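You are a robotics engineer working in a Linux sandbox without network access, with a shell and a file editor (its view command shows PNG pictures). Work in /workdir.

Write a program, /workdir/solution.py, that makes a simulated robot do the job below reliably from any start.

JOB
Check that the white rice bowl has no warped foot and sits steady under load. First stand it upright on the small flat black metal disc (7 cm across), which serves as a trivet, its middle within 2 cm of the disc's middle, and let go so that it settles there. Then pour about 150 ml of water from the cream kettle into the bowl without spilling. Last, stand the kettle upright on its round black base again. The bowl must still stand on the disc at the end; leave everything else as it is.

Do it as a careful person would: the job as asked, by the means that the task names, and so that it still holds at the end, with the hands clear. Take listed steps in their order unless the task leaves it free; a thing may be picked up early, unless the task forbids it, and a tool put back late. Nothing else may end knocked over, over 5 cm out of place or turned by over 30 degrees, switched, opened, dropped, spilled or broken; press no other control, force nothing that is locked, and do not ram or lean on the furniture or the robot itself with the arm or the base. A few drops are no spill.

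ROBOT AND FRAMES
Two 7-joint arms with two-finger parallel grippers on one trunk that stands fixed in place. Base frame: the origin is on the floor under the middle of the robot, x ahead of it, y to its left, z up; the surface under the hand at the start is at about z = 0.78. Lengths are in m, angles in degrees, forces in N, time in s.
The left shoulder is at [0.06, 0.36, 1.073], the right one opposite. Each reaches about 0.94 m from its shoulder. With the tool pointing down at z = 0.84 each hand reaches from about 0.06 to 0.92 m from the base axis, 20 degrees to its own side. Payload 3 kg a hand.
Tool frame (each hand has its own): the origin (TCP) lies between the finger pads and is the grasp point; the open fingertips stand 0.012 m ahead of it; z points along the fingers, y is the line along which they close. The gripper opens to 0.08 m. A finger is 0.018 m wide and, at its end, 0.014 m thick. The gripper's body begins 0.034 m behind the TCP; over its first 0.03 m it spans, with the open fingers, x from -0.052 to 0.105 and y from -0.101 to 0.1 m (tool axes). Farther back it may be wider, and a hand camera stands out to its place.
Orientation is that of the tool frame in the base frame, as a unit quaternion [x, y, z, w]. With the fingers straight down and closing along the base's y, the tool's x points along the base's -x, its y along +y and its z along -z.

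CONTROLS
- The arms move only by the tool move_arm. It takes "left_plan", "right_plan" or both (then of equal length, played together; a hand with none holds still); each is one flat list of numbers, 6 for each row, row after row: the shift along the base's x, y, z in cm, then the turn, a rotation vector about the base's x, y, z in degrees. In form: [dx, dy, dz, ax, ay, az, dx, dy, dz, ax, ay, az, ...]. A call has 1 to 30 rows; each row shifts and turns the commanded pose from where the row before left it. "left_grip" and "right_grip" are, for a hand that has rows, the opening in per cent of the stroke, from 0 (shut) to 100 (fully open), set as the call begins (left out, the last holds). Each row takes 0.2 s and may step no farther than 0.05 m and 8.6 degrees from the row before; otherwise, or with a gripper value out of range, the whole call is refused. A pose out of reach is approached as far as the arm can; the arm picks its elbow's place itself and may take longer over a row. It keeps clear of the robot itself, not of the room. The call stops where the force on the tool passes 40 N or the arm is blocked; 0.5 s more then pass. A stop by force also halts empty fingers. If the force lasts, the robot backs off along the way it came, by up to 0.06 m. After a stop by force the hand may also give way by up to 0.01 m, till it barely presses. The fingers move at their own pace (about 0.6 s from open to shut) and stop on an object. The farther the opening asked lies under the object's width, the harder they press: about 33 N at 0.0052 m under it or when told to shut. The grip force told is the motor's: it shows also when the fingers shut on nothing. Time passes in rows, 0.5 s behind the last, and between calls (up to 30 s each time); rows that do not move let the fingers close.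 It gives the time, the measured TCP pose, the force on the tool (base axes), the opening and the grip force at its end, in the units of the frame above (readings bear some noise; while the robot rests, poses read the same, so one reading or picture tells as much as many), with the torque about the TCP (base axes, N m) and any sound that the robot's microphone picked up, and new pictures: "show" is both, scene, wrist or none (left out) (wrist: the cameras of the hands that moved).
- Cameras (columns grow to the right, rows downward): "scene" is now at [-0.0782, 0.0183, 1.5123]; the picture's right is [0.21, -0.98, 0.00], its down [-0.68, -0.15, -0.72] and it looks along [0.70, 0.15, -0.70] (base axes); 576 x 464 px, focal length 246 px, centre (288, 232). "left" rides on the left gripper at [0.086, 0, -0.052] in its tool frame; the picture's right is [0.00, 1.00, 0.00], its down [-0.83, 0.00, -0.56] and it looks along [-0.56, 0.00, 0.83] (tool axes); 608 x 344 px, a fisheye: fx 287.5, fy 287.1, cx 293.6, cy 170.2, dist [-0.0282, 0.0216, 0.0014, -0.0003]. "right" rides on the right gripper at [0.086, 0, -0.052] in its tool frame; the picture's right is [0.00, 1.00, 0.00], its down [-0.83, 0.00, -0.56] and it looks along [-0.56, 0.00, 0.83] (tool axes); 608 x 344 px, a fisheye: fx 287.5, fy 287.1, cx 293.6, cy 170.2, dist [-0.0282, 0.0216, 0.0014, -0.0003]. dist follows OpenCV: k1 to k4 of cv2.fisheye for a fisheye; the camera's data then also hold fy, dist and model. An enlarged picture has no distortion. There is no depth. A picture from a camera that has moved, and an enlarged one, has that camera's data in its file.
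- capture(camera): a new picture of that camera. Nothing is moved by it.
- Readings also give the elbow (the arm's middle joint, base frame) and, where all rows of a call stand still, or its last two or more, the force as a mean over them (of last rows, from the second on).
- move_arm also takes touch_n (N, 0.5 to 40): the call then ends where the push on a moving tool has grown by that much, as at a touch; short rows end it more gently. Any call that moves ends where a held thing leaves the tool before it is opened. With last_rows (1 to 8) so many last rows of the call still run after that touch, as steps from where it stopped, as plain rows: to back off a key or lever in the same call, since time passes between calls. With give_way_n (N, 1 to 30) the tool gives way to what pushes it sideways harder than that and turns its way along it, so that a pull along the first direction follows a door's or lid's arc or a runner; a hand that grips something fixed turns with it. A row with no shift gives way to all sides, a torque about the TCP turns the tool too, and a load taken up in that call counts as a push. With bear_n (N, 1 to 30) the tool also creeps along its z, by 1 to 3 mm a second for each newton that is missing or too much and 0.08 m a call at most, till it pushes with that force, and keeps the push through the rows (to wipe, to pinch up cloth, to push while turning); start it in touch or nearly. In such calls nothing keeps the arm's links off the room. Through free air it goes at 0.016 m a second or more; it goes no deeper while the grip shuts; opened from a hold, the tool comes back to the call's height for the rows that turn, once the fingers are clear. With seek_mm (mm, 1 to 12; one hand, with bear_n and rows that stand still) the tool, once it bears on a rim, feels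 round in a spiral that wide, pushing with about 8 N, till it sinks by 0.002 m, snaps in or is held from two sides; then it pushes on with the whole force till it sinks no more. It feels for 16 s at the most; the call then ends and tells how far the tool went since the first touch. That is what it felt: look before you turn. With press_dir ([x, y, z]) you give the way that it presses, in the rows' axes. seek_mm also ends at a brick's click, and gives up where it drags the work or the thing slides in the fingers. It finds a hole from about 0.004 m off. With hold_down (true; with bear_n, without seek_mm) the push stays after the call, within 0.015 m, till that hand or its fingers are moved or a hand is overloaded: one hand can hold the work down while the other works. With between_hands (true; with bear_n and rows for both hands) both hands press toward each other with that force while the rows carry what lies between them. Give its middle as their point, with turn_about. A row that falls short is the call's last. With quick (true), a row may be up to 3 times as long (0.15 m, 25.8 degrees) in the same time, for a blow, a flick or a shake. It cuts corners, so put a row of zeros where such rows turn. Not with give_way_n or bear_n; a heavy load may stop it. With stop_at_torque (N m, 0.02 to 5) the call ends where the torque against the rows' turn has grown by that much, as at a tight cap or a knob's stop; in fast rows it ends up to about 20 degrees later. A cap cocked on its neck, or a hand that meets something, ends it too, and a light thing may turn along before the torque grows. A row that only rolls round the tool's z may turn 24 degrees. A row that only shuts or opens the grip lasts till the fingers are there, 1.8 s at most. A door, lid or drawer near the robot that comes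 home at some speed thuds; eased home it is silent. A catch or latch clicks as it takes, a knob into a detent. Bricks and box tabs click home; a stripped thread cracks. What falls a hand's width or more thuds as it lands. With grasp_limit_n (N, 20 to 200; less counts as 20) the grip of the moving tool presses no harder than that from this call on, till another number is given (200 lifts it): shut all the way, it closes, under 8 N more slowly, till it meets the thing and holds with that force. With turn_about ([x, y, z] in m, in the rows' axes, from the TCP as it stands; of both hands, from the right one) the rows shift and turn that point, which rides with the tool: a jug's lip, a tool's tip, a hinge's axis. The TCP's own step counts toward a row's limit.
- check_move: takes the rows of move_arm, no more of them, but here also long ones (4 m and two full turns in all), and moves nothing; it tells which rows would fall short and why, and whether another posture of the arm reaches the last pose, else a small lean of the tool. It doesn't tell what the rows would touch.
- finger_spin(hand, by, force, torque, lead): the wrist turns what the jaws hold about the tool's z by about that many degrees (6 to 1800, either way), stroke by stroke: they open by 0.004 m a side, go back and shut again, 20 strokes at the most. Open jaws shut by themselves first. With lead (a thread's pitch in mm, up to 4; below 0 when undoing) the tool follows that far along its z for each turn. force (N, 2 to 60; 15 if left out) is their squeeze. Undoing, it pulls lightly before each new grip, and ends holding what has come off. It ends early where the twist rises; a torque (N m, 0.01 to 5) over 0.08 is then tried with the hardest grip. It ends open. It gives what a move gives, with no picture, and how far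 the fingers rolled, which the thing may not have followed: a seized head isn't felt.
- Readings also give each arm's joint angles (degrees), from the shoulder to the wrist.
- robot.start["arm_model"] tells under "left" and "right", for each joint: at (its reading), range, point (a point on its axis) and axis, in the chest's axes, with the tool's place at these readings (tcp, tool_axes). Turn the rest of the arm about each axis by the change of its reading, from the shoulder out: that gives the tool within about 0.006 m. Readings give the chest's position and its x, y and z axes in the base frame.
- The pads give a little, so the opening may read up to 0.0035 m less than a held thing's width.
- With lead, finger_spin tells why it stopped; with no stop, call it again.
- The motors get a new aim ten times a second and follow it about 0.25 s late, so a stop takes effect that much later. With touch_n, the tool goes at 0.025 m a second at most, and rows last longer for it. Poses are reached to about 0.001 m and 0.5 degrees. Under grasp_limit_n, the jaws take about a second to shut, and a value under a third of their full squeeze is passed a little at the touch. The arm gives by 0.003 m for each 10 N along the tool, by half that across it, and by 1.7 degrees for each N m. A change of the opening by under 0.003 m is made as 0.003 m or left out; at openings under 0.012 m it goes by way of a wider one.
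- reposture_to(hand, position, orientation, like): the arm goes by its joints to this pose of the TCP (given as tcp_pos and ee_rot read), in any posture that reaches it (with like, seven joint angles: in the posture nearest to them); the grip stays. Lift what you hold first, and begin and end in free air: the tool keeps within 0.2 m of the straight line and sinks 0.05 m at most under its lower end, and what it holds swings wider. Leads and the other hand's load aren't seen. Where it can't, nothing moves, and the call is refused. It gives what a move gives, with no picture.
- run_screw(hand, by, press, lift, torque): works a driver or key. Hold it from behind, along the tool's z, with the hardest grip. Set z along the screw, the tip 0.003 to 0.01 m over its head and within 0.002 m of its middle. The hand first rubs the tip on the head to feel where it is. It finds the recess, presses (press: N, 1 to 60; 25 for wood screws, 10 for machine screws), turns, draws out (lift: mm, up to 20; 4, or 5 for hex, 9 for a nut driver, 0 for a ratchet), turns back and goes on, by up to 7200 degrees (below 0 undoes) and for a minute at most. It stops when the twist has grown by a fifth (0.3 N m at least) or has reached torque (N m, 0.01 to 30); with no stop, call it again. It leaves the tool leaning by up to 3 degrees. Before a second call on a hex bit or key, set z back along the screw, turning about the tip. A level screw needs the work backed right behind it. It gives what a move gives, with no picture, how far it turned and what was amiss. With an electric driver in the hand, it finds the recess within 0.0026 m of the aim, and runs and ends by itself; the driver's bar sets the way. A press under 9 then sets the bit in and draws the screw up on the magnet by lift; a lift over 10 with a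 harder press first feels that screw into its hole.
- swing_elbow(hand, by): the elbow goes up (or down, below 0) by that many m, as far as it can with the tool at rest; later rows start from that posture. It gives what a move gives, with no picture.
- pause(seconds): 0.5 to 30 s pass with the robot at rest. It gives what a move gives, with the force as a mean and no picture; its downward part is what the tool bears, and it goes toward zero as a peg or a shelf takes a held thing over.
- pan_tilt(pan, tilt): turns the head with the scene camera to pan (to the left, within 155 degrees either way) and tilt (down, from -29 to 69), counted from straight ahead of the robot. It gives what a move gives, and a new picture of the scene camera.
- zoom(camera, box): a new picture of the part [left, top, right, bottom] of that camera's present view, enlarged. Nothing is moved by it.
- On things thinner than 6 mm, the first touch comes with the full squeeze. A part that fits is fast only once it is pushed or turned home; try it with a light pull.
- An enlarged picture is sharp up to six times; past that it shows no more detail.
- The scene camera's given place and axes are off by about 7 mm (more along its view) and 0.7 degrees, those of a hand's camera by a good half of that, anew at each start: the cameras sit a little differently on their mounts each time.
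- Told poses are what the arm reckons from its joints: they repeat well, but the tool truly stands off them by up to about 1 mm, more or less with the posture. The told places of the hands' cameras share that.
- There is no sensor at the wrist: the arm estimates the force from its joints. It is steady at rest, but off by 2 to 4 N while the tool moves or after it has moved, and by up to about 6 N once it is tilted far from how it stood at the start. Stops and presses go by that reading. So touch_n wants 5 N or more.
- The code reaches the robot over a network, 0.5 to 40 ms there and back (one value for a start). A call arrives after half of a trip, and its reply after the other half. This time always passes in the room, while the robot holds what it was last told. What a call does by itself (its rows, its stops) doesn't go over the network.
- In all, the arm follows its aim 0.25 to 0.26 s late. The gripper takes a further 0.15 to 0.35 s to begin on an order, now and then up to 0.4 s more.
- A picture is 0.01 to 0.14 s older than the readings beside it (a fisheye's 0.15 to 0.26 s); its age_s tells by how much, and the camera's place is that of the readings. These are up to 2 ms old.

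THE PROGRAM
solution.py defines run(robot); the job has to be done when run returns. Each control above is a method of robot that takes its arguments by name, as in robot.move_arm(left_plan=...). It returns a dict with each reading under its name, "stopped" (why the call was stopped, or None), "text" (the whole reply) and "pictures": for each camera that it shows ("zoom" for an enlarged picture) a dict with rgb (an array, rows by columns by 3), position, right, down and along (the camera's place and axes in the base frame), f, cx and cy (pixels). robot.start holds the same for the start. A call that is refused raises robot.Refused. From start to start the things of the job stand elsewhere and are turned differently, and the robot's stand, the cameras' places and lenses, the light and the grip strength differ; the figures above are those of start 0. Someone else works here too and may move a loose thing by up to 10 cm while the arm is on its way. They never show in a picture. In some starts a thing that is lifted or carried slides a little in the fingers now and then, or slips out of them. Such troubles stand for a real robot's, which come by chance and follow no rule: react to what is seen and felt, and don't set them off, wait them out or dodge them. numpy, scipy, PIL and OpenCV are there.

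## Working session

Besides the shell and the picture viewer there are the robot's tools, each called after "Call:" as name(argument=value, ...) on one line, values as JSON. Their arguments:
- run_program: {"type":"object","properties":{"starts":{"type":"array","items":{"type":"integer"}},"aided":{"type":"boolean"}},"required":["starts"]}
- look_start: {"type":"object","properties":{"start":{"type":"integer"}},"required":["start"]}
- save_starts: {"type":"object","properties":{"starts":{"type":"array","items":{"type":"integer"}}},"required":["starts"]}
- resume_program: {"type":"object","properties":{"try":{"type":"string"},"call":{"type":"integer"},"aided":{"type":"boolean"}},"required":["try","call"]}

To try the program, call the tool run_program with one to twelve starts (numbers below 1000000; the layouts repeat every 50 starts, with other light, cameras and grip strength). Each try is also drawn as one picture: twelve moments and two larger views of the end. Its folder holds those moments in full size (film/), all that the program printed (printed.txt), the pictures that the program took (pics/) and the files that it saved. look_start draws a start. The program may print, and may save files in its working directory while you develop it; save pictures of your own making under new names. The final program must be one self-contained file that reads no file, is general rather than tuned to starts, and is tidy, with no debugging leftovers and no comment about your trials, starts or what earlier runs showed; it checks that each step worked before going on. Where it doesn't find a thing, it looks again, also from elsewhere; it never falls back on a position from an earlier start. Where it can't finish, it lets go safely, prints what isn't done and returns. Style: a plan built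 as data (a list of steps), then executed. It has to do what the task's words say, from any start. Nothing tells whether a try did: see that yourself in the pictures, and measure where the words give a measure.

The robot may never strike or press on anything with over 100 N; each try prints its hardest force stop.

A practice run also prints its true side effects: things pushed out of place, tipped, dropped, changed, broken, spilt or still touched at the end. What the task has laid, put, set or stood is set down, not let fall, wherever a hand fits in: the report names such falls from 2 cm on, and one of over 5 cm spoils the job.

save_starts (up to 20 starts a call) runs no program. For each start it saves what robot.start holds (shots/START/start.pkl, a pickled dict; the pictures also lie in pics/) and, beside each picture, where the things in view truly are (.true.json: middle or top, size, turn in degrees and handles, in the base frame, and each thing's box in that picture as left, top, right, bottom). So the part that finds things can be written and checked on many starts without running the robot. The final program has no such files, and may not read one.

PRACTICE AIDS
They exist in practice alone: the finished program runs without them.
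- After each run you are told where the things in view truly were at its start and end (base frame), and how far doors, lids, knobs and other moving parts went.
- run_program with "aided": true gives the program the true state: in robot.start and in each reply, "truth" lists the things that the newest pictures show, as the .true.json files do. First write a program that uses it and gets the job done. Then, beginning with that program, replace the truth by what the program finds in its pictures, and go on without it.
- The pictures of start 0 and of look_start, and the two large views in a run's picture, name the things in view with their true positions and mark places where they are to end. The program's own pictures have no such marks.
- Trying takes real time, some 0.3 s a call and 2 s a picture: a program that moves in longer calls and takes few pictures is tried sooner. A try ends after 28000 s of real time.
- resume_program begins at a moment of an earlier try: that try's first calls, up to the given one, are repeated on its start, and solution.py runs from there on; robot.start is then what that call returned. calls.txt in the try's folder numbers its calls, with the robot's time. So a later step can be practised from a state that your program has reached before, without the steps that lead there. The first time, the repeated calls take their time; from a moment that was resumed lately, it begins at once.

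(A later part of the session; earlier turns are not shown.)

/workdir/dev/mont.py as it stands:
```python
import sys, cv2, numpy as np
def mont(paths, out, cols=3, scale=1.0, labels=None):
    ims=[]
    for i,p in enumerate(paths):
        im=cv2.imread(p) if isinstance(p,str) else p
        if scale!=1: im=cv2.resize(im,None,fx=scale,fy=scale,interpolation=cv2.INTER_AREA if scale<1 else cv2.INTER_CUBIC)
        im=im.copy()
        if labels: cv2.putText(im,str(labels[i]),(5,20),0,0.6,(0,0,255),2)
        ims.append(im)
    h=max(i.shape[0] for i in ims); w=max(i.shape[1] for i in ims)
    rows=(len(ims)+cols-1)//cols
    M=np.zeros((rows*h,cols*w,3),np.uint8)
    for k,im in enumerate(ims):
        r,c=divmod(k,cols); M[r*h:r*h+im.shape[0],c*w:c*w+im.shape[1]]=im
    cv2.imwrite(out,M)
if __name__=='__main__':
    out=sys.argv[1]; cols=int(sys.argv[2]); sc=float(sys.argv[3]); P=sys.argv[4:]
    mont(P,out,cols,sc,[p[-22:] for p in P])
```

```bash
cd /workdir/runs/003_start0; ls . pics film; cat calls.txt; head -c 3500 printed.txt; cd /workdir; python3 dev/mont.py pics/a.png 3 1 runs/003_start0/pics/*zoom*.png
```

```text
.:
calls.txt
film
film.png
pics
printed.txt
solution.py

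film:
00_0s.png
01_2s.png
02_5s.png
03_5s.png
04_7s.png
05_9s.png
06_11s.png
07_13s.png
08_16s.png
09_16s.png
10_19s.png
11_19s.png

pics:
000_left.json
000_left.png
000_right.json
000_right.png
000_scene.json
000_scene.png
001_zoom.json
001_zoom.png
002_zoom.json
002_zoom.png
003_zoom.json
003_zoom.png
004_zoom.json
004_zoom.png
005_zoom.json
005_zoom.png
006_zoom.json
006_zoom.png
008_right.json
008_right.png
008_scene.json
008_scene.png
010_right.json
010_right.png
010_scene.json
010_scene.png
011_zoom.json
011_zoom.png
013_right.json
013_right.png
013_scene.json
013_scene.png
015_right.json
015_right.png
015_scene.json
015_scene.png
016_zoom.json
016_zoom.png
018_right.json
018_right.png
018_scene.json
018_scene.png
020_left.json
020_left.png
020_scene.json
020_scene.png
022_left.json
022_left.png
022_scene.json
022_scene.png
024_left.json
024_left.png
024_scene.json
024_scene.png
1 0.0 s zoom
2 0.1 s zoom
3 0.1 s zoom
4 0.1 s zoom
5 0.2 s zoom
6 0.2 s zoom
7 0.2 s check_move
8 2.2 s move_arm
9 2.2 s check_move
10 4.9 s move_arm
11 5.0 s zoom
12 5.0 s check_move
13 7.3 s move_arm
14 7.3 s check_move
15 8.8 s move_arm
16 8.9 s zoom
17 8.9 s check_move
18 11.0 s move_arm
19 11.1 s check_move
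20 13.0 s move_arm
21 13.0 s check_move
22 16.3 s move_arm
23 16.3 s check_move
24 19.2 s move_arm
<class 'list'> [{'name': 'rice bowl', 'centre': [0.587, 0.112, 0.812], 'size': [0.132, 0.129, 0.063], 'yaw': 122.0, 'tilt': 0, 'foot_top_z': [0.78, 0.843]}, {'name': 'burner cap', 'centre': [0.376, 0.333, 0.788], 'size': [0.07, 0.07, 0.017], 'yaw': -163.0, 'tilt': 0, 'foot_top_z': [0.78, 0.797]}, {'name': 'kettle', 'centre': [0.79, -0.129, 0.894], 'size': [0.219, 0.156, 0.196], 'yaw': -90.0, 'tilt': 0, 'foot_top_z': [0.796, 0.992], 'handles': [[0.79, -0.223, 0.909]]}, {'name': 'kettle lid', 'centre': [0.791, -0.101, 0.995], 'handles': [[0.79, -0.085, 1.018]], 'moves': 'turns', 'axis': [1.0, 0.0, 0.0], 'pivot': [0.79, -0.16, 0.995], 'now': -0.0, 'shut_open': [0.0, 82.0]}, {'name': 'urn lid', 'centre': [0.691, -0.56, 1.187], 'size': [0.236, 0.236, 0.057], 'yaw': -90.0, 'tilt': 0, 'foot_top_z': [1.158, 1.215], 'handles': [[0.691, -0.56, 1.208]]}, {'name': 'microwave power dial', 'centre': [0.59, 0.547, 0.974], 'handles': [[0.59, 0.547, 0.974]], 'moves': 'turns', 'axis': [1.0, 0.0, 0.0], 'pivot': [0.604, 0.547, 0.974], 'now': 180.0, 'shut_open': [0.0, 180.0]}, {'name': 'kettle switch', 'centre': [0.693, -0.153, 0.818], 'handles': [[0.689, -0.156, 0.822]], 'moves': 'turns', 'axis': [0.5, -0.87, 0.0], 'pivot': [0.727, -0.134, 0.818], 'now': -0.0, 'shut_open': [0.0, 14.0]}, {'name': 'sponge', 'centre': [0.53, -0.3, 0.795], 'corners': [[0.552, -0.247, 0.797], [0.491, -0.258, 0.797], [0.508, -0.353, 0.797], [0.569, -0.342, 0.793]], 'top_z': 0.81}, {'name': 'urn tap lever', 'centre': [0.535, -0.56, 0
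5.46 times; it has an f, cx and cy of its own {'position': array([-0.0782,  0.0183,  1.5123]), 'right': array([ 0.2083, -0.9781,  0.    ]), 'down': array([-0.6835, -0.1456, -0.7152]), 'along': array([ 0.6995,  0.149 , -0.6989]), 'f': 1340.3, 'cx': -148.7, 'cy': 420.3, 'age_s': 0.03, 'rgb': (464, 576, 3)}
every row is in reach
t: 2.2
left_tcp_pos: [0.5146, 0.2627, 1.1784]
left_ee_rot: [0.0, 1.0, 0.0, 0.0]
left_ft_force: [-0.4, -0.1, 1.0]
left_wrist_torque: [0.04, -0.06, -0.03]
left_opening: 0.0801
left_gripper_force: 0.0
left_joint angles: [7.1, -17.4, 4.3, 121.5, 1.4, 75.8, 10.9]
left_elbow: [0.043, 0.3561, 1.3991]
right_tcp_pos: [0.6002, -0.1298, 0.9506]
right_ee_rot: [0.001, 0.985, -0.001, 0.173]
right_ft_force: [-1.6, -0.4, 1.0]
right_wrist_torque: [0.12, -0.05, 0.1]
right_opening: 0.0801
right_gripper_force: 0.1
right_joint angles: [15.4, 10.3, 7.4, 130.6, -23.9, 22.4, 43.4]
right_elbow: [0.1891, -0.3132, 1.369]
right joints allow a turn about the tool's z of: [80.0, -280.0]
chest position: [-0.0, 0.0, 1.0733]
chest axes: [[1.0, 0.0, 0.0002], [0.0, 1.0, 0.0001], [-0.0002, -0.0001, 1.0]]
head pan, tilt: [12.0, 44.3]
every row is in reach
t: 4.9
left_tcp_pos: [0.5149, 0.2626, 1.1781]
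left_ee_rot: [0.0, 1.0, 0.0, 0.0]
left_ft_force: [-0.5, -0.2, 0.6]
left_wrist_torque: [0.05, -0.08, -0.04]
left_opening: 0.0801
left_gripper_force: 0.0
left_joint angles: [7.1, -17.4, 4.3, 121.5, 1.4, 75.8, 10.9]
left_elbow: [0.044, 0.3558, 1.3991]
right_tcp_pos: [0.6198, -0.1306, 0.9303]
right_ee_rot: [-0.001, 0.907, 0.002, 0.422]
right_ft_force: [-2.7, -1.4, 1.8]
right_wrist_torque: [0.14, -0.01, 0.09]
right_opening: 0.0801
right_gripper_force: 0.0
right_joint angles: [84.7, 38.0, -61.5, 139.4, -5.7, -22.0, 48.0]
right_elbow: [0.1531, -0.1421, 1.2981]
right joints allow a turn about the tool's z of: [140.0, -320.0]
chest position: [0.0002, -0.0001, 1.0733]
chest axes: [[1.0, 0.0, 0.0], [0.0, 1.0, 0.0002], [0.0, -0.0002, 1.0]]
head pan, tilt: [12.0, 44.3]
every row is
```

View /workdir/pics/a.png

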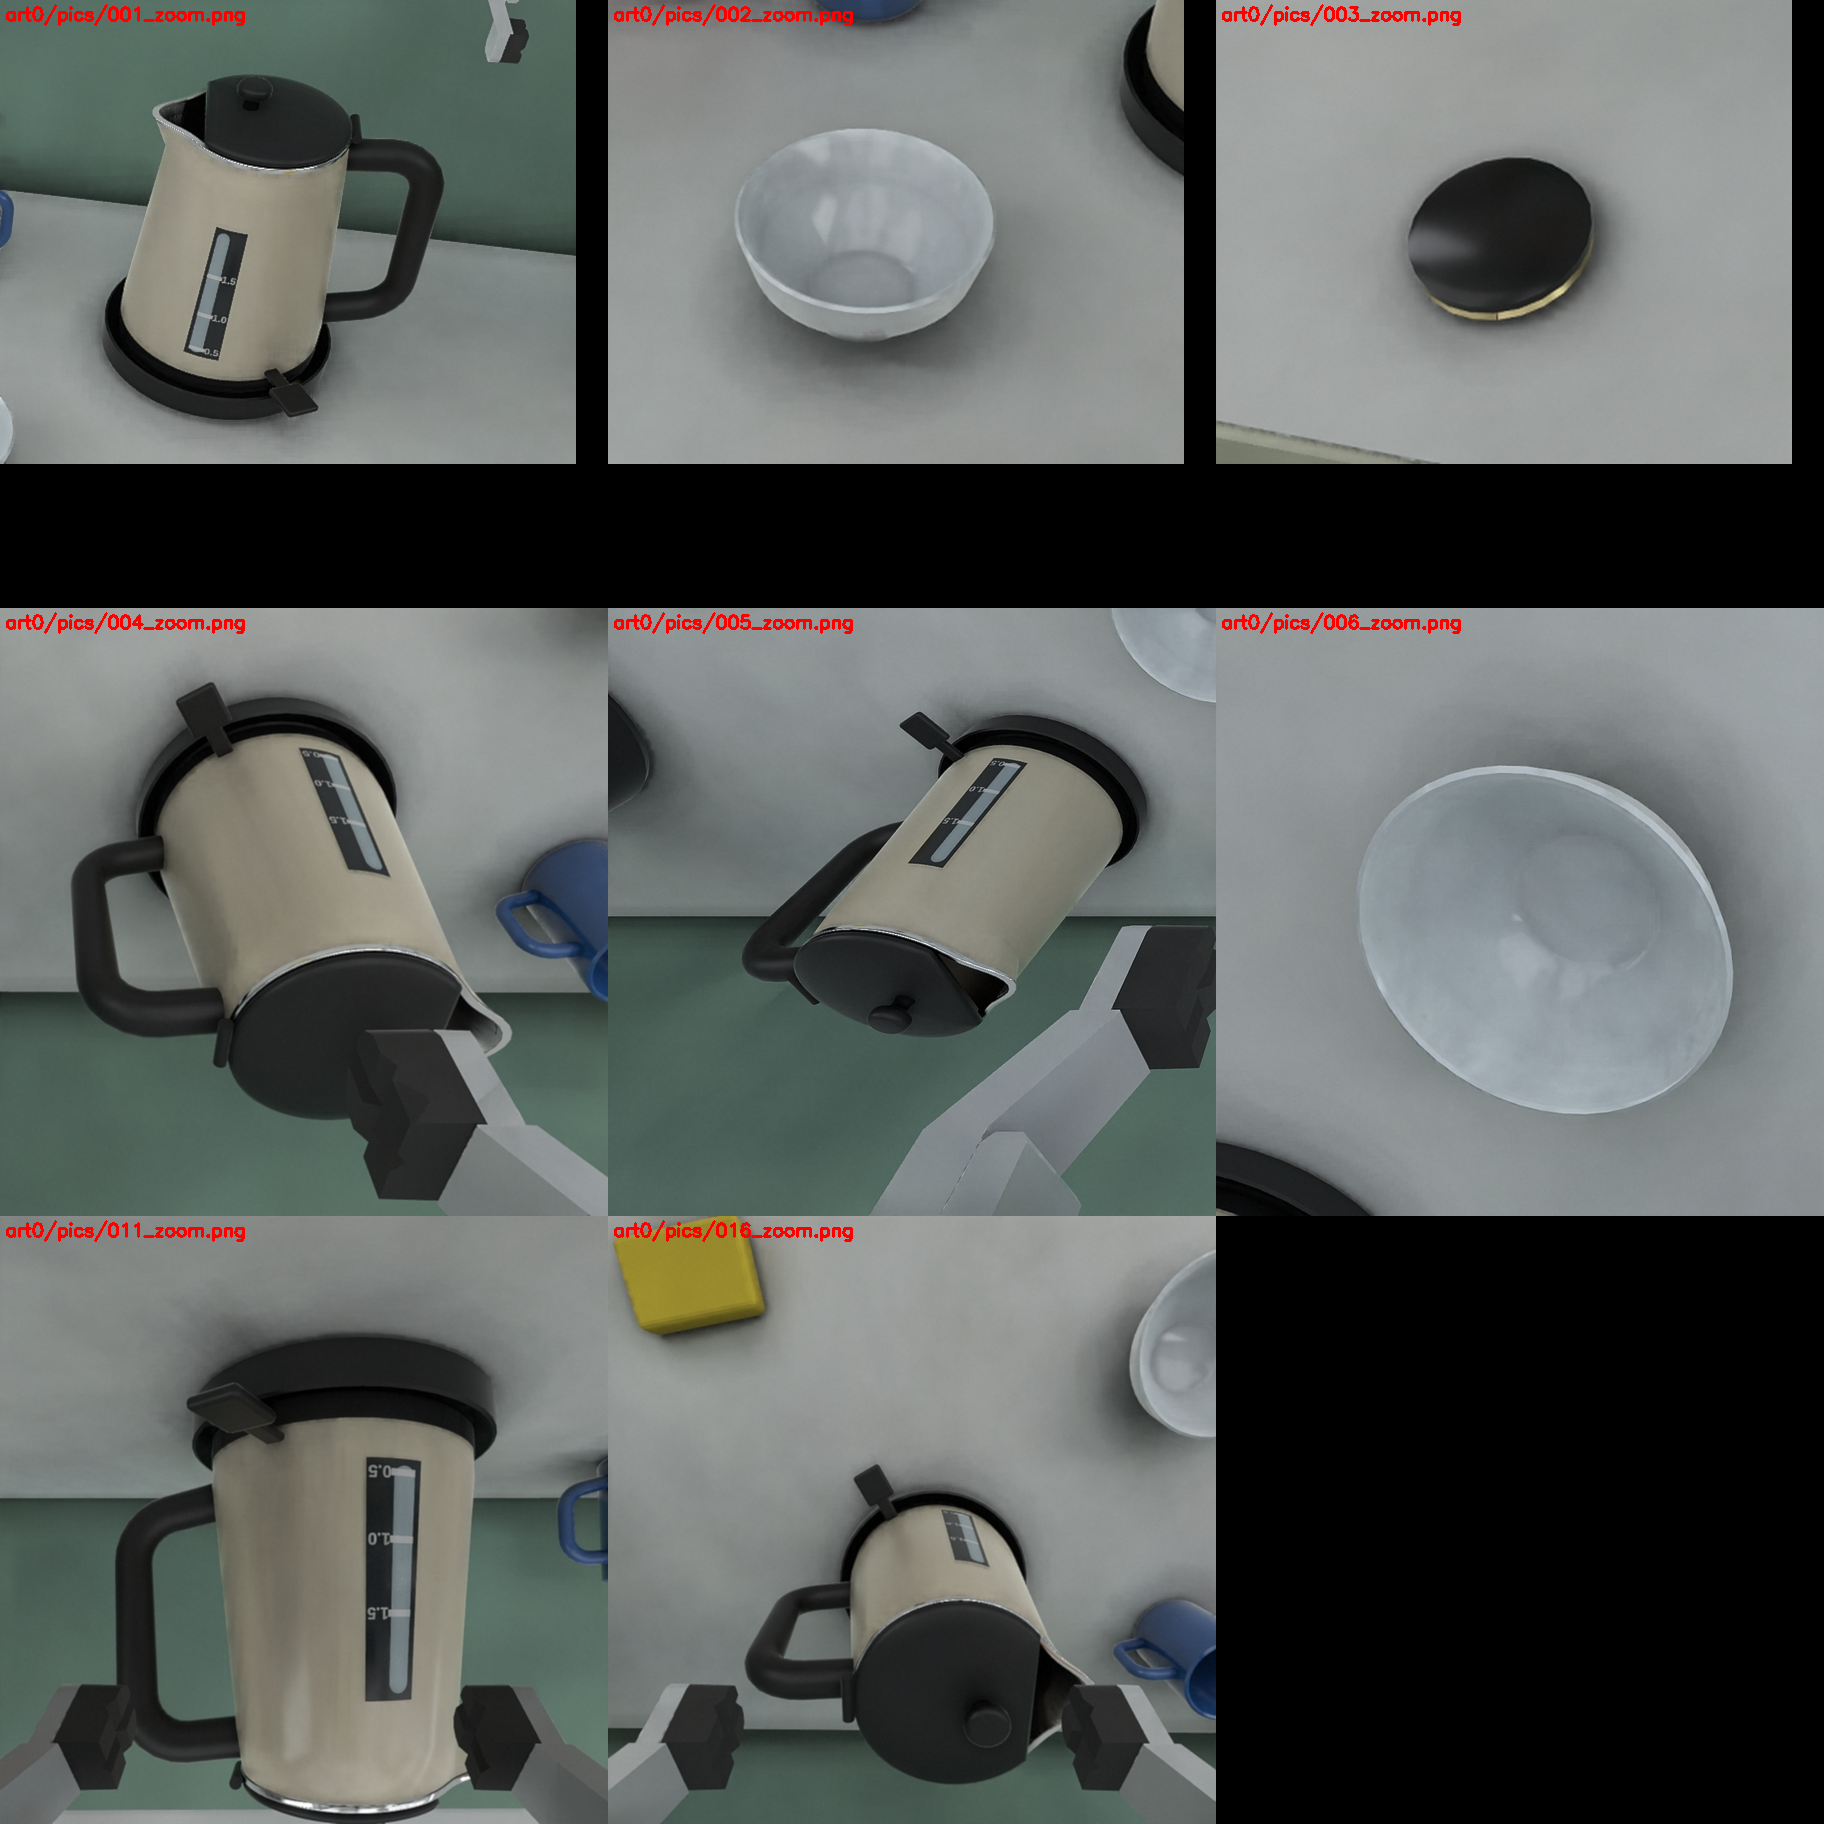

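View /workdir/runs/003_start0/film.png

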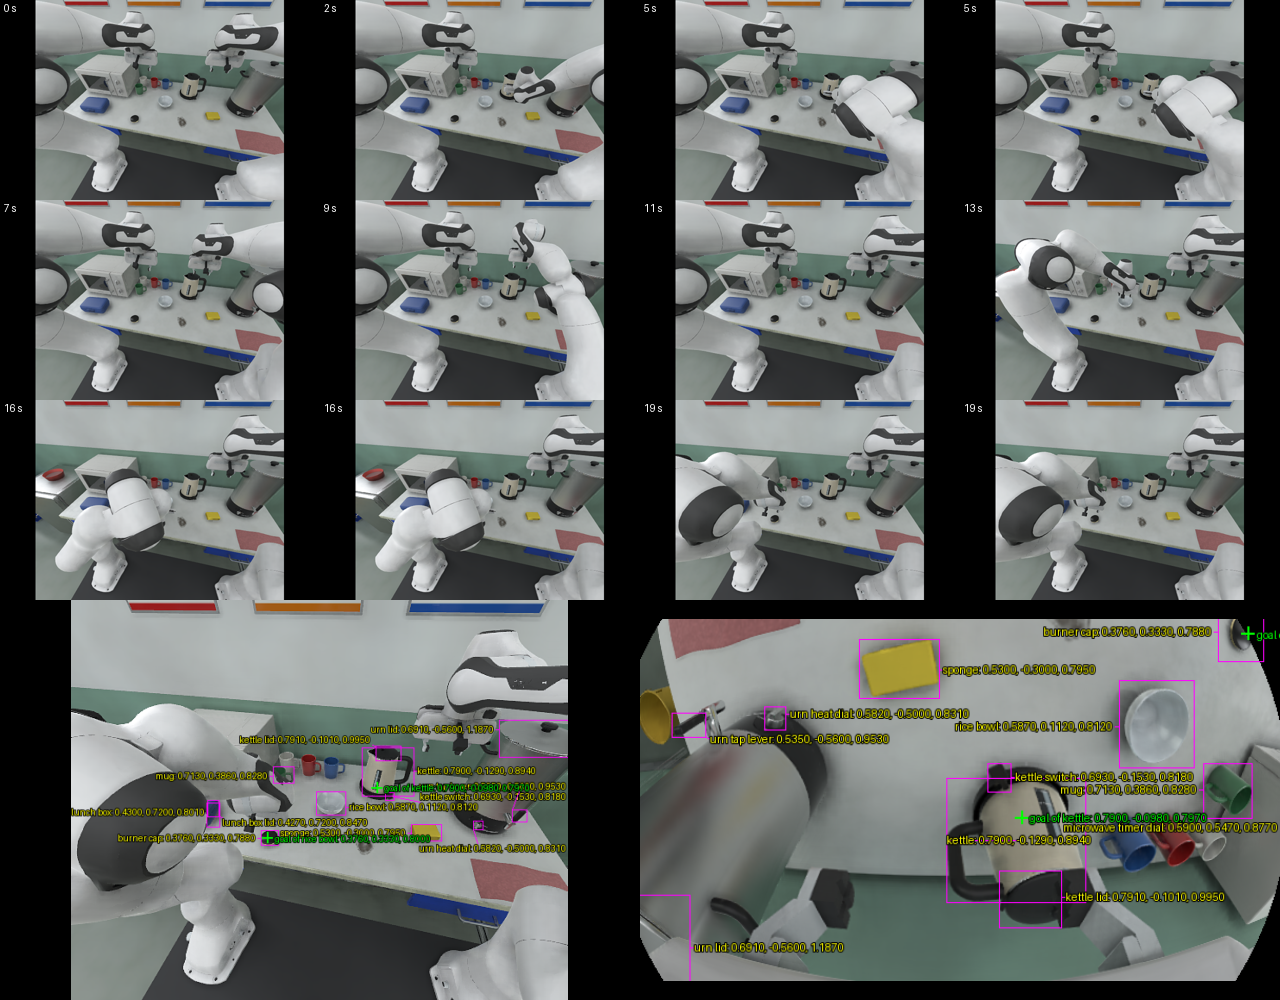

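```bash
cd /workdir; python3 dev/mont.py pics/a.png 3 1 runs/003_start0/pics/0{08,10,13,15}_right.png runs/003_start0/pics/0{20,22,24}_left.png runs/003_start0/pics/0{10,15}_scene.png
```

```text
(no output)
```

View /workdir/pics/a.png

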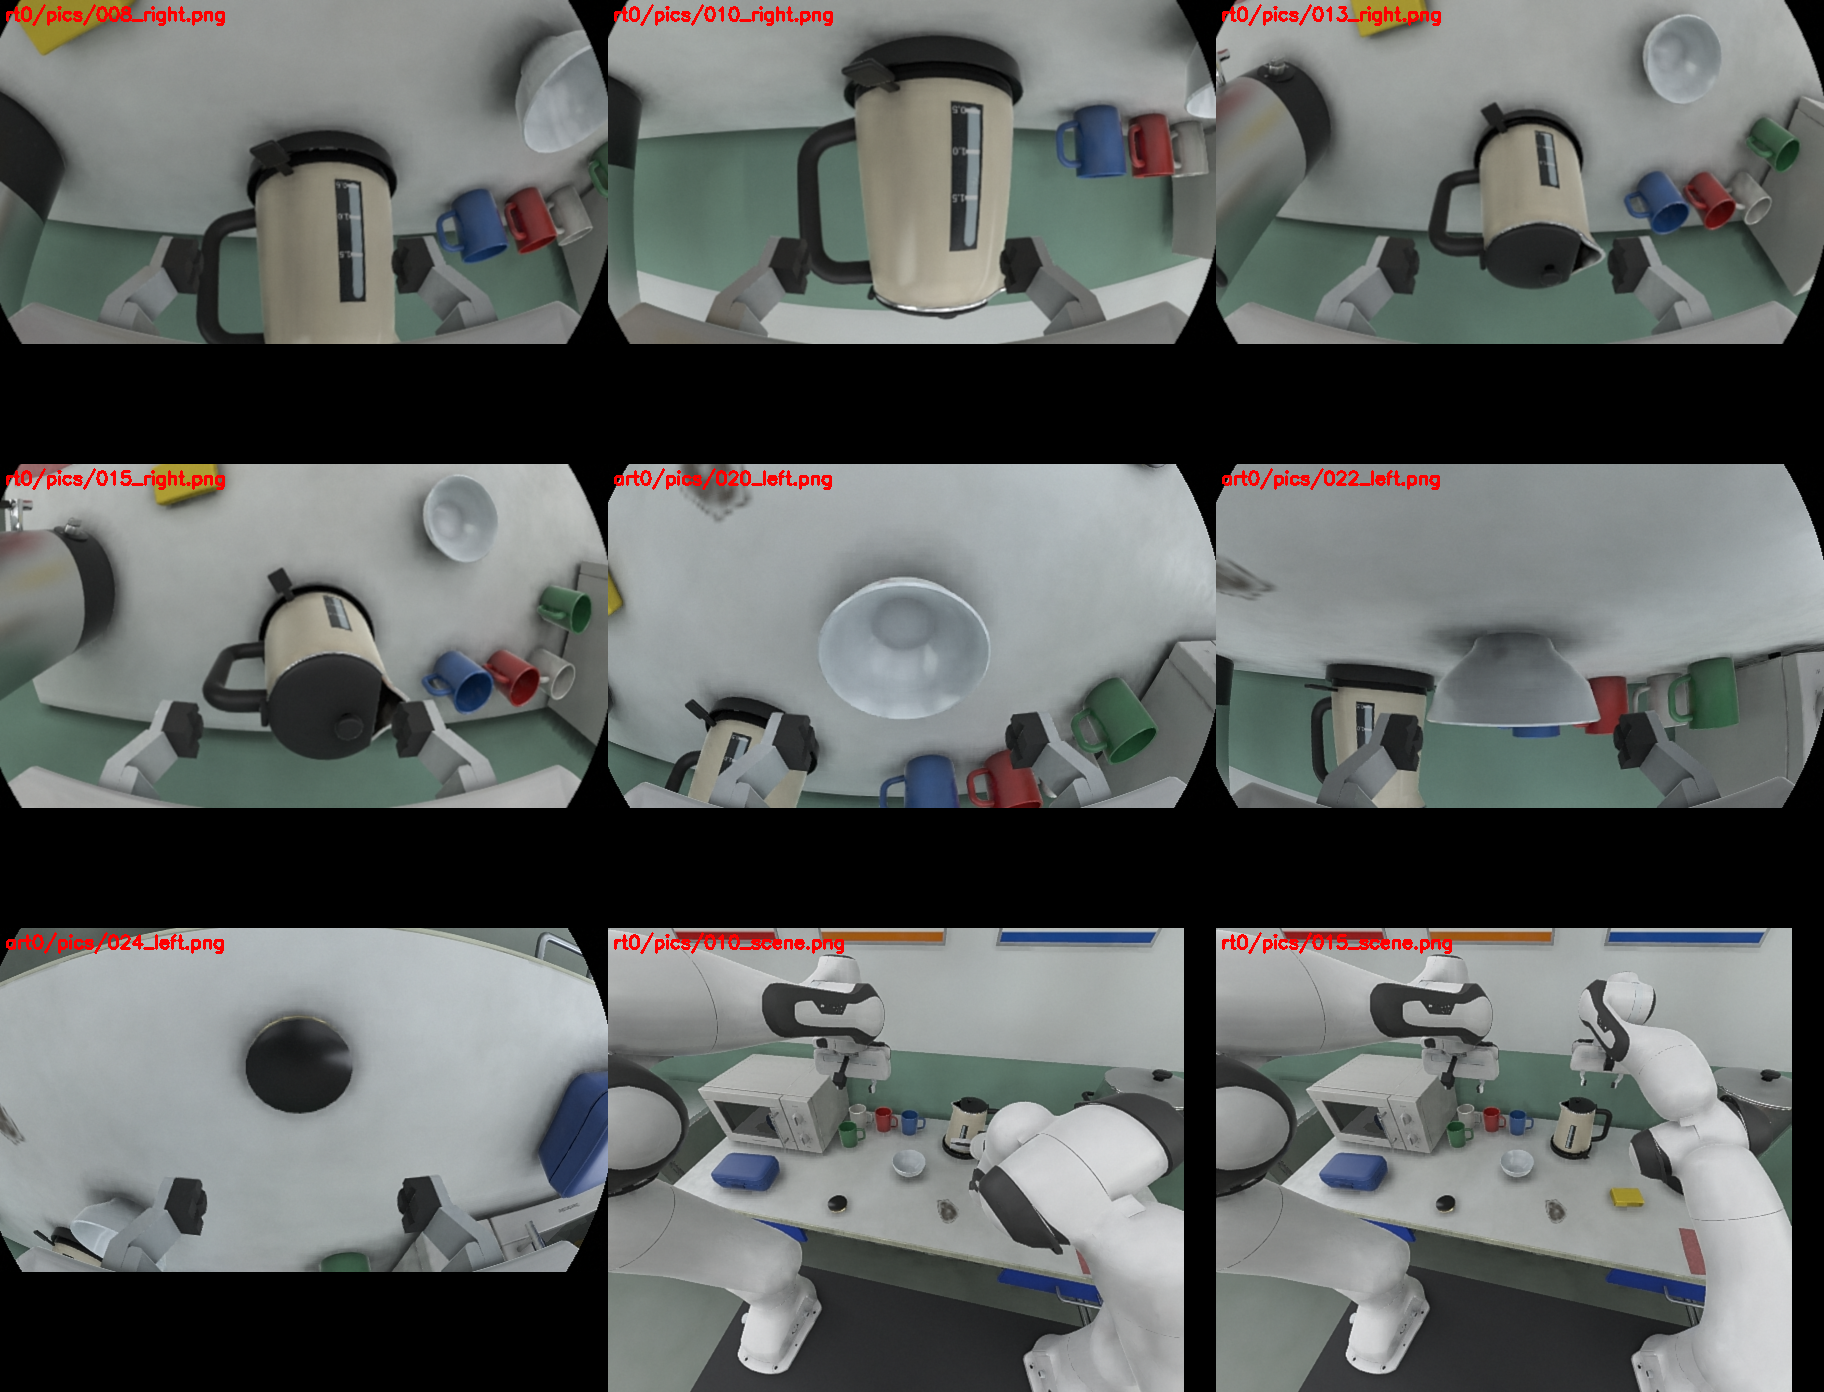

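```bash
cd /workdir; cat > dev/cam.py <<'E'
import json, cv2, numpy as np
def load(p):
    d=json.load(open(p[:-4]+'.json')); d={k:(np.array(v) if isinstance(v,list) else v) for k,v in d.items()}
    d['rgb']=cv2.imread(p)[:,:,::-1].copy(); return d
def project(c,P):
    P=np.asarray(P,float)-c['position']
    x,y,z=P@c['right'],P@c['down'],P@c['along']
    if c.get('model')=='fisheye':
        r=np.hypot(x,y); th=np.arctan2(r,z); k=c['dist']; t2=th*th
        s=th*(1+t2*(k[0]+t2*(k[1]+t2*(k[2]+t2*k[3]))))/np.maximum(r,1e-9)
        return np.stack([c['cx']+c['f']*x*s,c['cy']+c['fy']*y*s],-1)
    return np.stack([c['cx']+c['f']*x/z,c['cy']+c.get('fy',c['f'])*y/z],-1)
def rays(c,uv):
    uv=np.asarray(uv,float)
    x=(uv[...,0]-c['cx'])/c['f']; y=(uv[...,1]-c['cy'])/c.get('fy',c['f'])
    if c.get('model')=='fisheye':
        rd=np.hypot(x,y); th=rd.copy(); k=c['dist']
        for _ in range(8):
            t2=th*th; th=rd/(1+t2*(k[0]+t2*(k[1]+t2*(k[2]+t2*k[3]))))
        s=np.sin(th)/np.maximum(rd,1e-9); x,y,z=x*s,y*s,np.cos(th)
    else: z=np.ones_like(x)
    d=x[...,None]*c['right']+y[...,None]*c['down']+z[...,None]*c['along']
    return d/np.linalg.norm(d,axis=-1,keepdims=True)
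def onplane(c,uv,axis,val):
    d=rays(c,uv); t=(val-c['position'][axis])/d[...,axis]
    return c['position']+d*t[...,None]
def rectify(c,o,u,v,nu,nv,res):
    U,V=np.meshgrid(np.arange(nu)*res,np.arange(nv)*res)
    P=np.array(o)+U[...,None]*np.array(u)+V[...,None]*np.array(v)
    m=project(c,P).astype(np.float32)
    return cv2.remap(c['rgb'],m[...,0],m[...,1],cv2.INTER_CUBIC)
def grid(im,res,x0,y0,sx,sy,step=0.01):
    im=im.copy(); n=int(round(step/res))
    ov=im.copy()
    for i in range(0,im.shape[1],n):
        cv2.line(ov,(i,0),(i,im.shape[0]),(255,0,0) if (i//n)%5==0 else (255,255,0),1)
        if (i//n)%2==0: cv2.putText(im,'%d'%round((x0+sx*i*res)*1000),(i+1,12),0,0.4,(255,0,0),1)
    for j in range(0,im.shape[0],n):
        cv2.line(ov,(0,j),(im.shape[1],j),(255,0,0) if (j//n)%5==0 else (255,255,0),1)
        cv2.putText(im,'%d'%round((y0+sy*j*res)*1000),(0,j-1),0,0.4,(255,0,0),1)
    return cv2.addWeighted(im,0.75,ov,0.25,0)
E
cat > /tmp/a.py <<'E'
import sys; sys.path.insert(0,'/workdir/dev')
from cam import *; from mont import mont
R='/workdir/runs/003_start0/pics/'
out=[]
for n in ['001_zoom','011_zoom','004_zoom','016_zoom']:
    c=load(R+n+'.png'); res=0.00033333
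    im=rectify(c,[0.79,-0.098+0.11,0.796+0.25],[0,-1,0],[0,0,-1],840,870,res)
    out.append(grid(im,res,-0.11,0.25,1,-1)[:,:,::-1])
mont(out,'/workdir/pics/a.png',2)
E
python3 /tmp/a.py
```

```text
(no output)
```

View /workdir/pics/a.png

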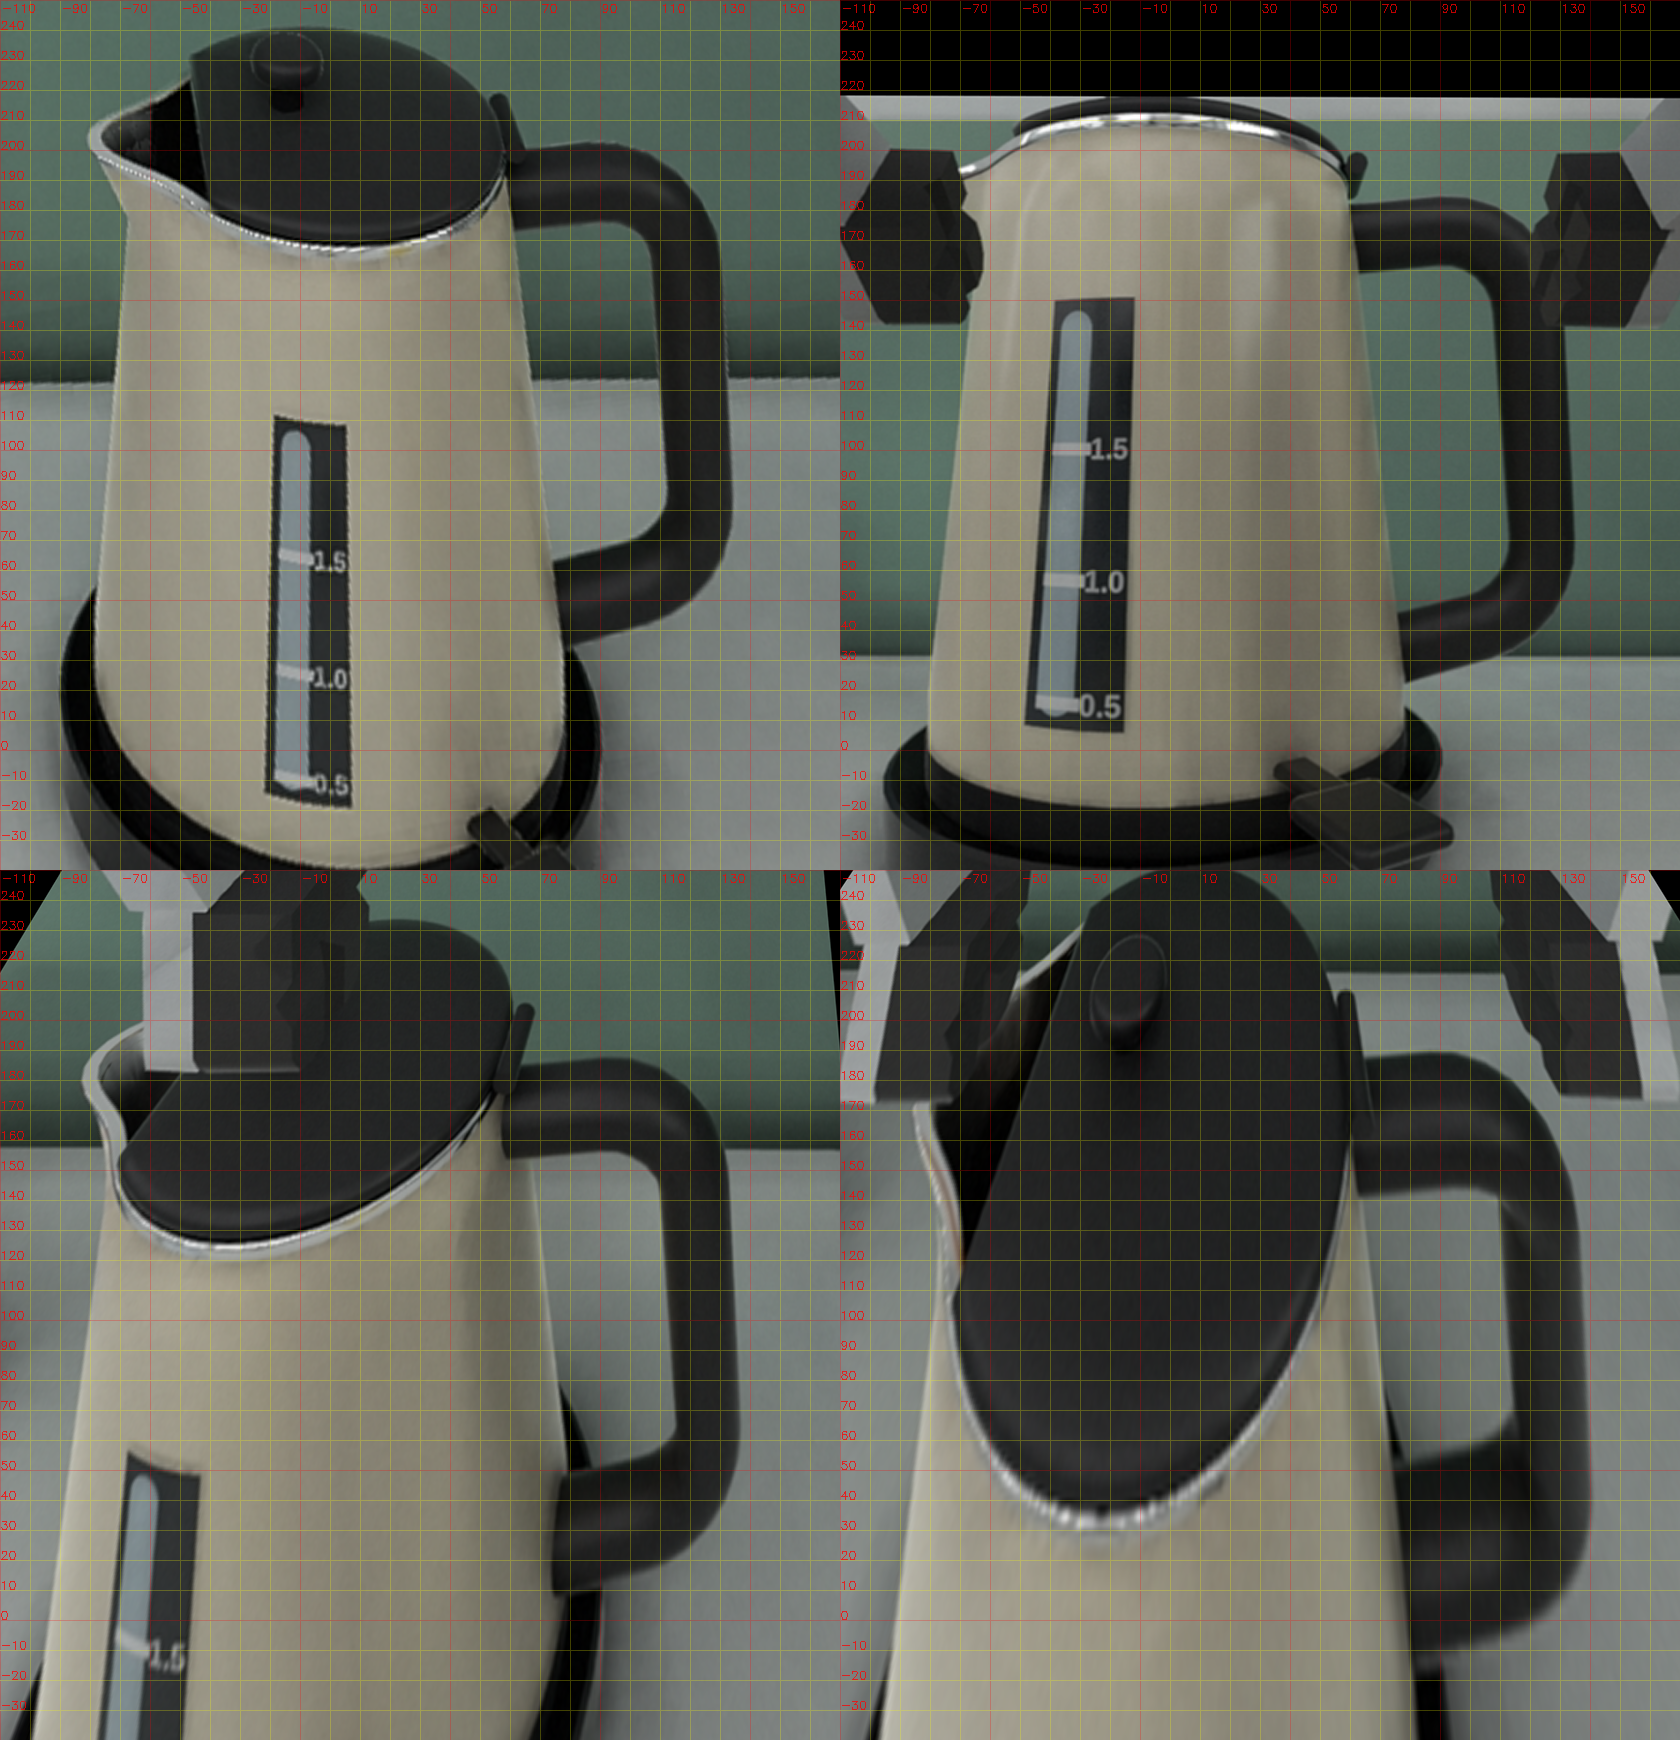

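```bash
cd /workdir; cat > dev/lib.py <<'E'
import numpy as np, cv2, pickle
from scipy.spatial.transform import Rotation as Rot
np.set_printoptions(precision=4,suppress=True,linewidth=200)
def frame(z,x):
    z=np.array(z,float); z/=np.linalg.norm(z); x=np.array(x,float); x-=z*(x@z); x/=np.linalg.norm(x)
    return Rot.from_matrix(np.c_[x,np.cross(z,x),z])
DOWN=Rot.from_quat([0,1,0,0])
class Bot:
    def __init__(s,robot):
        s.r=robot; s.s=robot.start; s.T={}; s.upd(robot.start)
    def upd(s,rep):
        if 'left_tcp_pos' in rep: s.s=rep
        for t in rep.get('truth',[]) or []: s.T[t['name']]=t
        return rep
    def pose(s,h): return np.array(s.s[h+'_tcp_pos']),Rot.from_quat(s.s[h+'_ee_rot'])
    def rows(s,h,p1,R1=None,v=0.03,w=6):
        p0,R0=s.pose(h); R1=R0 if R1 is None else R1
        d=np.array(p1)-p0; rv=(R1*R0.inv()).as_rotvec(degrees=True)
        n=int(max(1,np.ceil(np.linalg.norm(d)/v),np.ceil(np.linalg.norm(rv)/w)))
        return [np.r_[d*100/n,rv/n]]*n
    def play(s,h,rows,grip=None,show=None,**k):
        for i in range(0,len(rows),30):
            a={h+'_plan':[float(x) for x in np.ravel(rows[i:i+30])]}
            if grip is not None: a[h+'_grip']=grip
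            if show and i+30>=len(rows): a['show']=show
            rep=s.upd(s.r.move_arm(**a,**k))
            if rep['stopped']: print('STOP',rep['stopped']); break
        return rep
    def go(s,h,p,R=None,v=0.03,w=6,**k):
        rep=s.play(h,s.rows(h,p,R,v,w),**k)
        e=np.linalg.norm(s.pose(h)[0]-p)
        if e>0.005: print('short by',e, rep['text'][:300])
        return rep
    def grip(s,h,g,n=6,**k): return s.play(h,[np.zeros(6)]*n,grip=g,**k)
    def say(s,h,tag,*names):
        x=s.s; print(tag,'t',x['t'],'p',x[h+'_tcp_pos'],'q',x[h+'_ee_rot'],'F',x[h+'_ft_force'],'M',x[h+'_wrist_torque'],'open',x[h+'_opening'],'gf',x[h+'_gripper_force'],'j',x[h+'_joint angles'])
        for n in names: print('     ',s.T.get(n))
E
cat > dev/e1.py <<'E'
def run(robot):
    b=Bot(robot); h='right'
    K=np.array(b.T['kettle']['handles'][0])+[0,0.125,0]; K[2]=0.796
    a=np.radians(25)
    z=np.array([np.sin(a),0,-np.cos(a)])
    R=frame(z,[0,-1,0])
    g=K+[0,-0.088,0.173]
    b.go(h,g-z*0.12,R,show='both'); b.say(h,'pre','kettle')
    b.go(h,g,R,v=0.015,grip=60,show='both'); b.say(h,'at','kettle')
    b.grip(h,0,show='both'); b.say(h,'shut','kettle')
    for i in range(4):
        b.go(h,b.pose(h)[0]+[0,0,0.015],v=0.005,show='both'); b.say(h,'lift','kettle')
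    print(b.s['text'])
    b.upd(robot.pause(seconds=3)); b.say(h,'pause')
    b.upd(robot.capture(camera='scene')); b.say(h,'pause','kettle')
    robot.zoom(camera='scene',box=[310,130,430,250])
    robot.zoom(camera='right',box=[200,150,400,344])
E
cat dev/lib.py dev/e1.py > solution.py
```

```text
(no output)
```

Call:
run_program(starts=[0], aided=true)

```text
start 0: the program ran to its end; ended at 18 s after 11 calls; force stops 0; side effects: kettle is still touched; picture: runs/004_start0/film.png
truly, at the start (base frame, m): rice bowl middle [0.587, 0.112, 0.812], turned 122.0 degrees; burner cap middle [0.376, 0.333, 0.788], turned -163.0 degrees; kettle middle [0.79, -0.129, 0.894], turned -90.0 degrees; kettle lid middle [0.791, -0.101, 0.995], turned to -0.0 degrees (shut 0.0, open 82.0); urn lid middle [0.691, -0.56, 1.187], turned -90.0 degrees; microwave power dial middle [0.59, 0.547, 0.974], turned to 180.0 degrees (shut 0.0, open 180.0); kettle switch middle [0.693, -0.153, 0.818], turned to -0.0 degrees (shut 0.0, open 14.0); sponge middle [0.53, -0.3, 0.795]; urn tap lever middle [0.535, -0.56, 0.953], turned to 0.0 degrees (shut 0.0, open 60.0); microwave timer dial middle [0.59, 0.547, 0.877], turned to -0.0 degrees (shut 0.0, open 300.0); mug middle [0.713, 0.386, 0.828], turned -80.0 degrees; urn heat dial middle [0.582, -0.5, 0.831], turned to 180.0 degrees (shut 180.0, open 0.0); kettle base middle [0.79, -0.098, 0.791], turned -90.0 degrees
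truly, at the end (base frame, m): rice bowl middle [0.587, 0.112, 0.812], turned 122.0 degrees; burner cap middle [0.376, 0.333, 0.788], turned -163.0 degrees; kettle middle [0.79, -0.171, 0.938], turned -106.0 degrees; kettle base top [0.79, -0.098, 0.797], turned 0.0 degrees; kettle lid middle [0.812, -0.104, 1.015], turned to -0.0 degrees (shut 0.0, open 82.0); kettle switch middle [0.681, -0.197, 0.882], turned to -0.0 degrees (shut 0.0, open 14.0); kettle base middle [0.79, -0.098, 0.791], turned -90.0 degrees; microwave power dial middle [0.59, 0.547, 0.974], turned to 180.0 degrees (shut 0.0, open 180.0); sponge middle [0.53, -0.3, 0.795]; mug middle [0.851, 0.135, 0.828], turned -86.0 degrees; microwave timer dial middle [0.59, 0.547, 0.877], turned to -0.0 degrees (shut 0.0, open 300.0); urn middle [0.665, -0.56, 0.975], turned -90.0 degrees; urn heat dial middle [0.582, -0.5, 0.831], turned to 180.0 degrees (shut 180.0, open 0.0); mug middle [0.713, 0.386, 0.828], turned -80.0 degrees
truly, parts that move: kettle lid turns from 0 (shut) to 82 (open) degrees: -0 at the start, -0 to -0 on the way, -0 at the end; microwave power dial turns from 0 (shut) to 180 (open) degrees: 180 at the start, 180 to 180 on the way, 180 at the end; kettle switch turns from 0 (shut) to 14 (open) degrees: -0 at the start, -0 to -0 on the way, -0 at the end; urn tap lever turns from 0 (shut) to 60 (open) degrees: 0 at the start, 0 to 0 on the way, 0 at the end; microwave timer dial turns from 0 (shut) to 300 (open) degrees: -0 at the start, -0 to -0 on the way, -0 at the end; urn heat dial turns from 180 (shut) to 0 (open) degrees: 180 at the start, 180 to 180 on the way, 180 at the end
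z': [0.794, 1.013], 'handles': [[0.785, -0.228, 0.928]]}
lift t 11.9 p [0.7908, -0.1863, 0.9995] q [0.691, -0.689, 0.154, -0.153] F [-1.8, -0.7, -10.2] M [-0.23, -0.18, 0.14] open 0.024 gf 33.3 j [6.4, 29.4, 8.5, 96.2, -18.7, 31.3, -63.2]
      {'name': 'kettle', 'centre': [0.79, -0.147, 0.914], 'size': [0.219, 0.156, 0.196], 'yaw': -97.0, 'tilt': 12, 'foot_top_z': [0.793, 1.035], 'handles': [[0.78, -0.235, 0.949]]}
lift t 13.1 p [0.7909, -0.1863, 1.0144] q [0.691, -0.69, 0.154, -0.154] F [-1.0, -1.2, -10.6] M [-0.22, -0.11, 0.0] open 0.024 gf 32.3 j [6.1, 28.3, 9.0, 95.6, -18.0, 33.0, -63.9]
      {'name': 'kettle', 'centre': [0.79, -0.161, 0.925], 'size': [0.219, 0.156, 0.196], 'yaw': -102.0, 'tilt': 21, 'foot_top_z': [0.792, 1.057], 'handles': [[0.774, -0.241, 0.972]]}
lift t 14.2 p [0.7904, -0.1858, 1.0293] q [0.691, -0.69, 0.153, -0.154] F [-1.3, -1.8, -11.5] M [-0.18, -0.03, 0.15] open 0.024 gf 33.5 j [5.8, 27.3, 9.4, 95.1, -17.4, 34.5, -64.4]
      {'name': 'kettle', 'centre': [0.79, -0.171, 0.938], 'size': [0.219, 0.156, 0.196], 'yaw': -106.0, 'tilt': 27, 'foot_top_z': [0.8, 1.075], 'handles': [[0.769, -0.245, 0.993]]}
t: 14.2
left_tcp_pos: [0.5153, 0.2628, 1.178]
left_ee_rot: [0.0, 1.0, 0.0, 0.0]
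left_ft_force: [0.3, 0.2, -0.1]
left_wrist_torque: [-0.06, 0.01, -0.03]
left_opening: 0.0801
left_gripper_force: 0.1
left_joint angles: [7.1, -17.4, 4.3, 121.5, 1.4, 75.8, 10.9]
left_elbow: [0.044, 0.3559, 1.3991]
right_tcp_pos: [0.7904, -0.1858, 1.0293]
right_ee_rot: [0.691, -0.69, 0.153, -0.154]
right_ft_force: [-1.3, -1.8, -11.5]
right_wrist_torque: [-0.18, -0.03, 0.15]
right_opening: 0.024
right_gripper_force: 33.5
right_joint angles: [5.8, 27.3, 9.4, 95.1, -17.4, 34.5, -64.4]
right_elbow: [0.2751, -0.3251, 1.317]
right joints allow a turn about the tool's z of: [220.0, -160.0]
chest position: [0.0005, 0.0, 1.0733]
chest axes: [[1.0, 0.0, -0.0003], [0.0, 1.0, 0.0001], [0.0003, -0.0001, 1.0]]
head pan, tilt: [12.0, 44.3]
pause t 17.8 p [0.7905, -0.1857, 1.0293] q [0.691, -0.69, 0.153, -0.154] F [-1.3, -1.6, -11.5] M [-0.07, 0.0, 0.13] open 0.024 gf 33.0 j [5.8, 27.3, 9.5, 95.0, -17.4, 34.5, -64.5]
pause t 17.8 p [0.7905, -0.1857, 1.0293] q [0.691, -0.69, 0.153, -0.154] F [-1.3, -1.6, -11.5] M [-0.07, 0.0, 0.13] open 0.024 gf 33.0 j [5.8, 27.3, 9.5, 95.0, -17.4, 34.5, -64.5]
      {'name': 'kettle', 'centre': [0.79, -0.171, 0.938], 'size': [0.219, 0.156, 0.196], 'yaw': -106.0, 'tilt': 27, 'foot_top_z': [0.8, 1.076], 'handles': [[0.769, -0.245, 0.994]]}
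```

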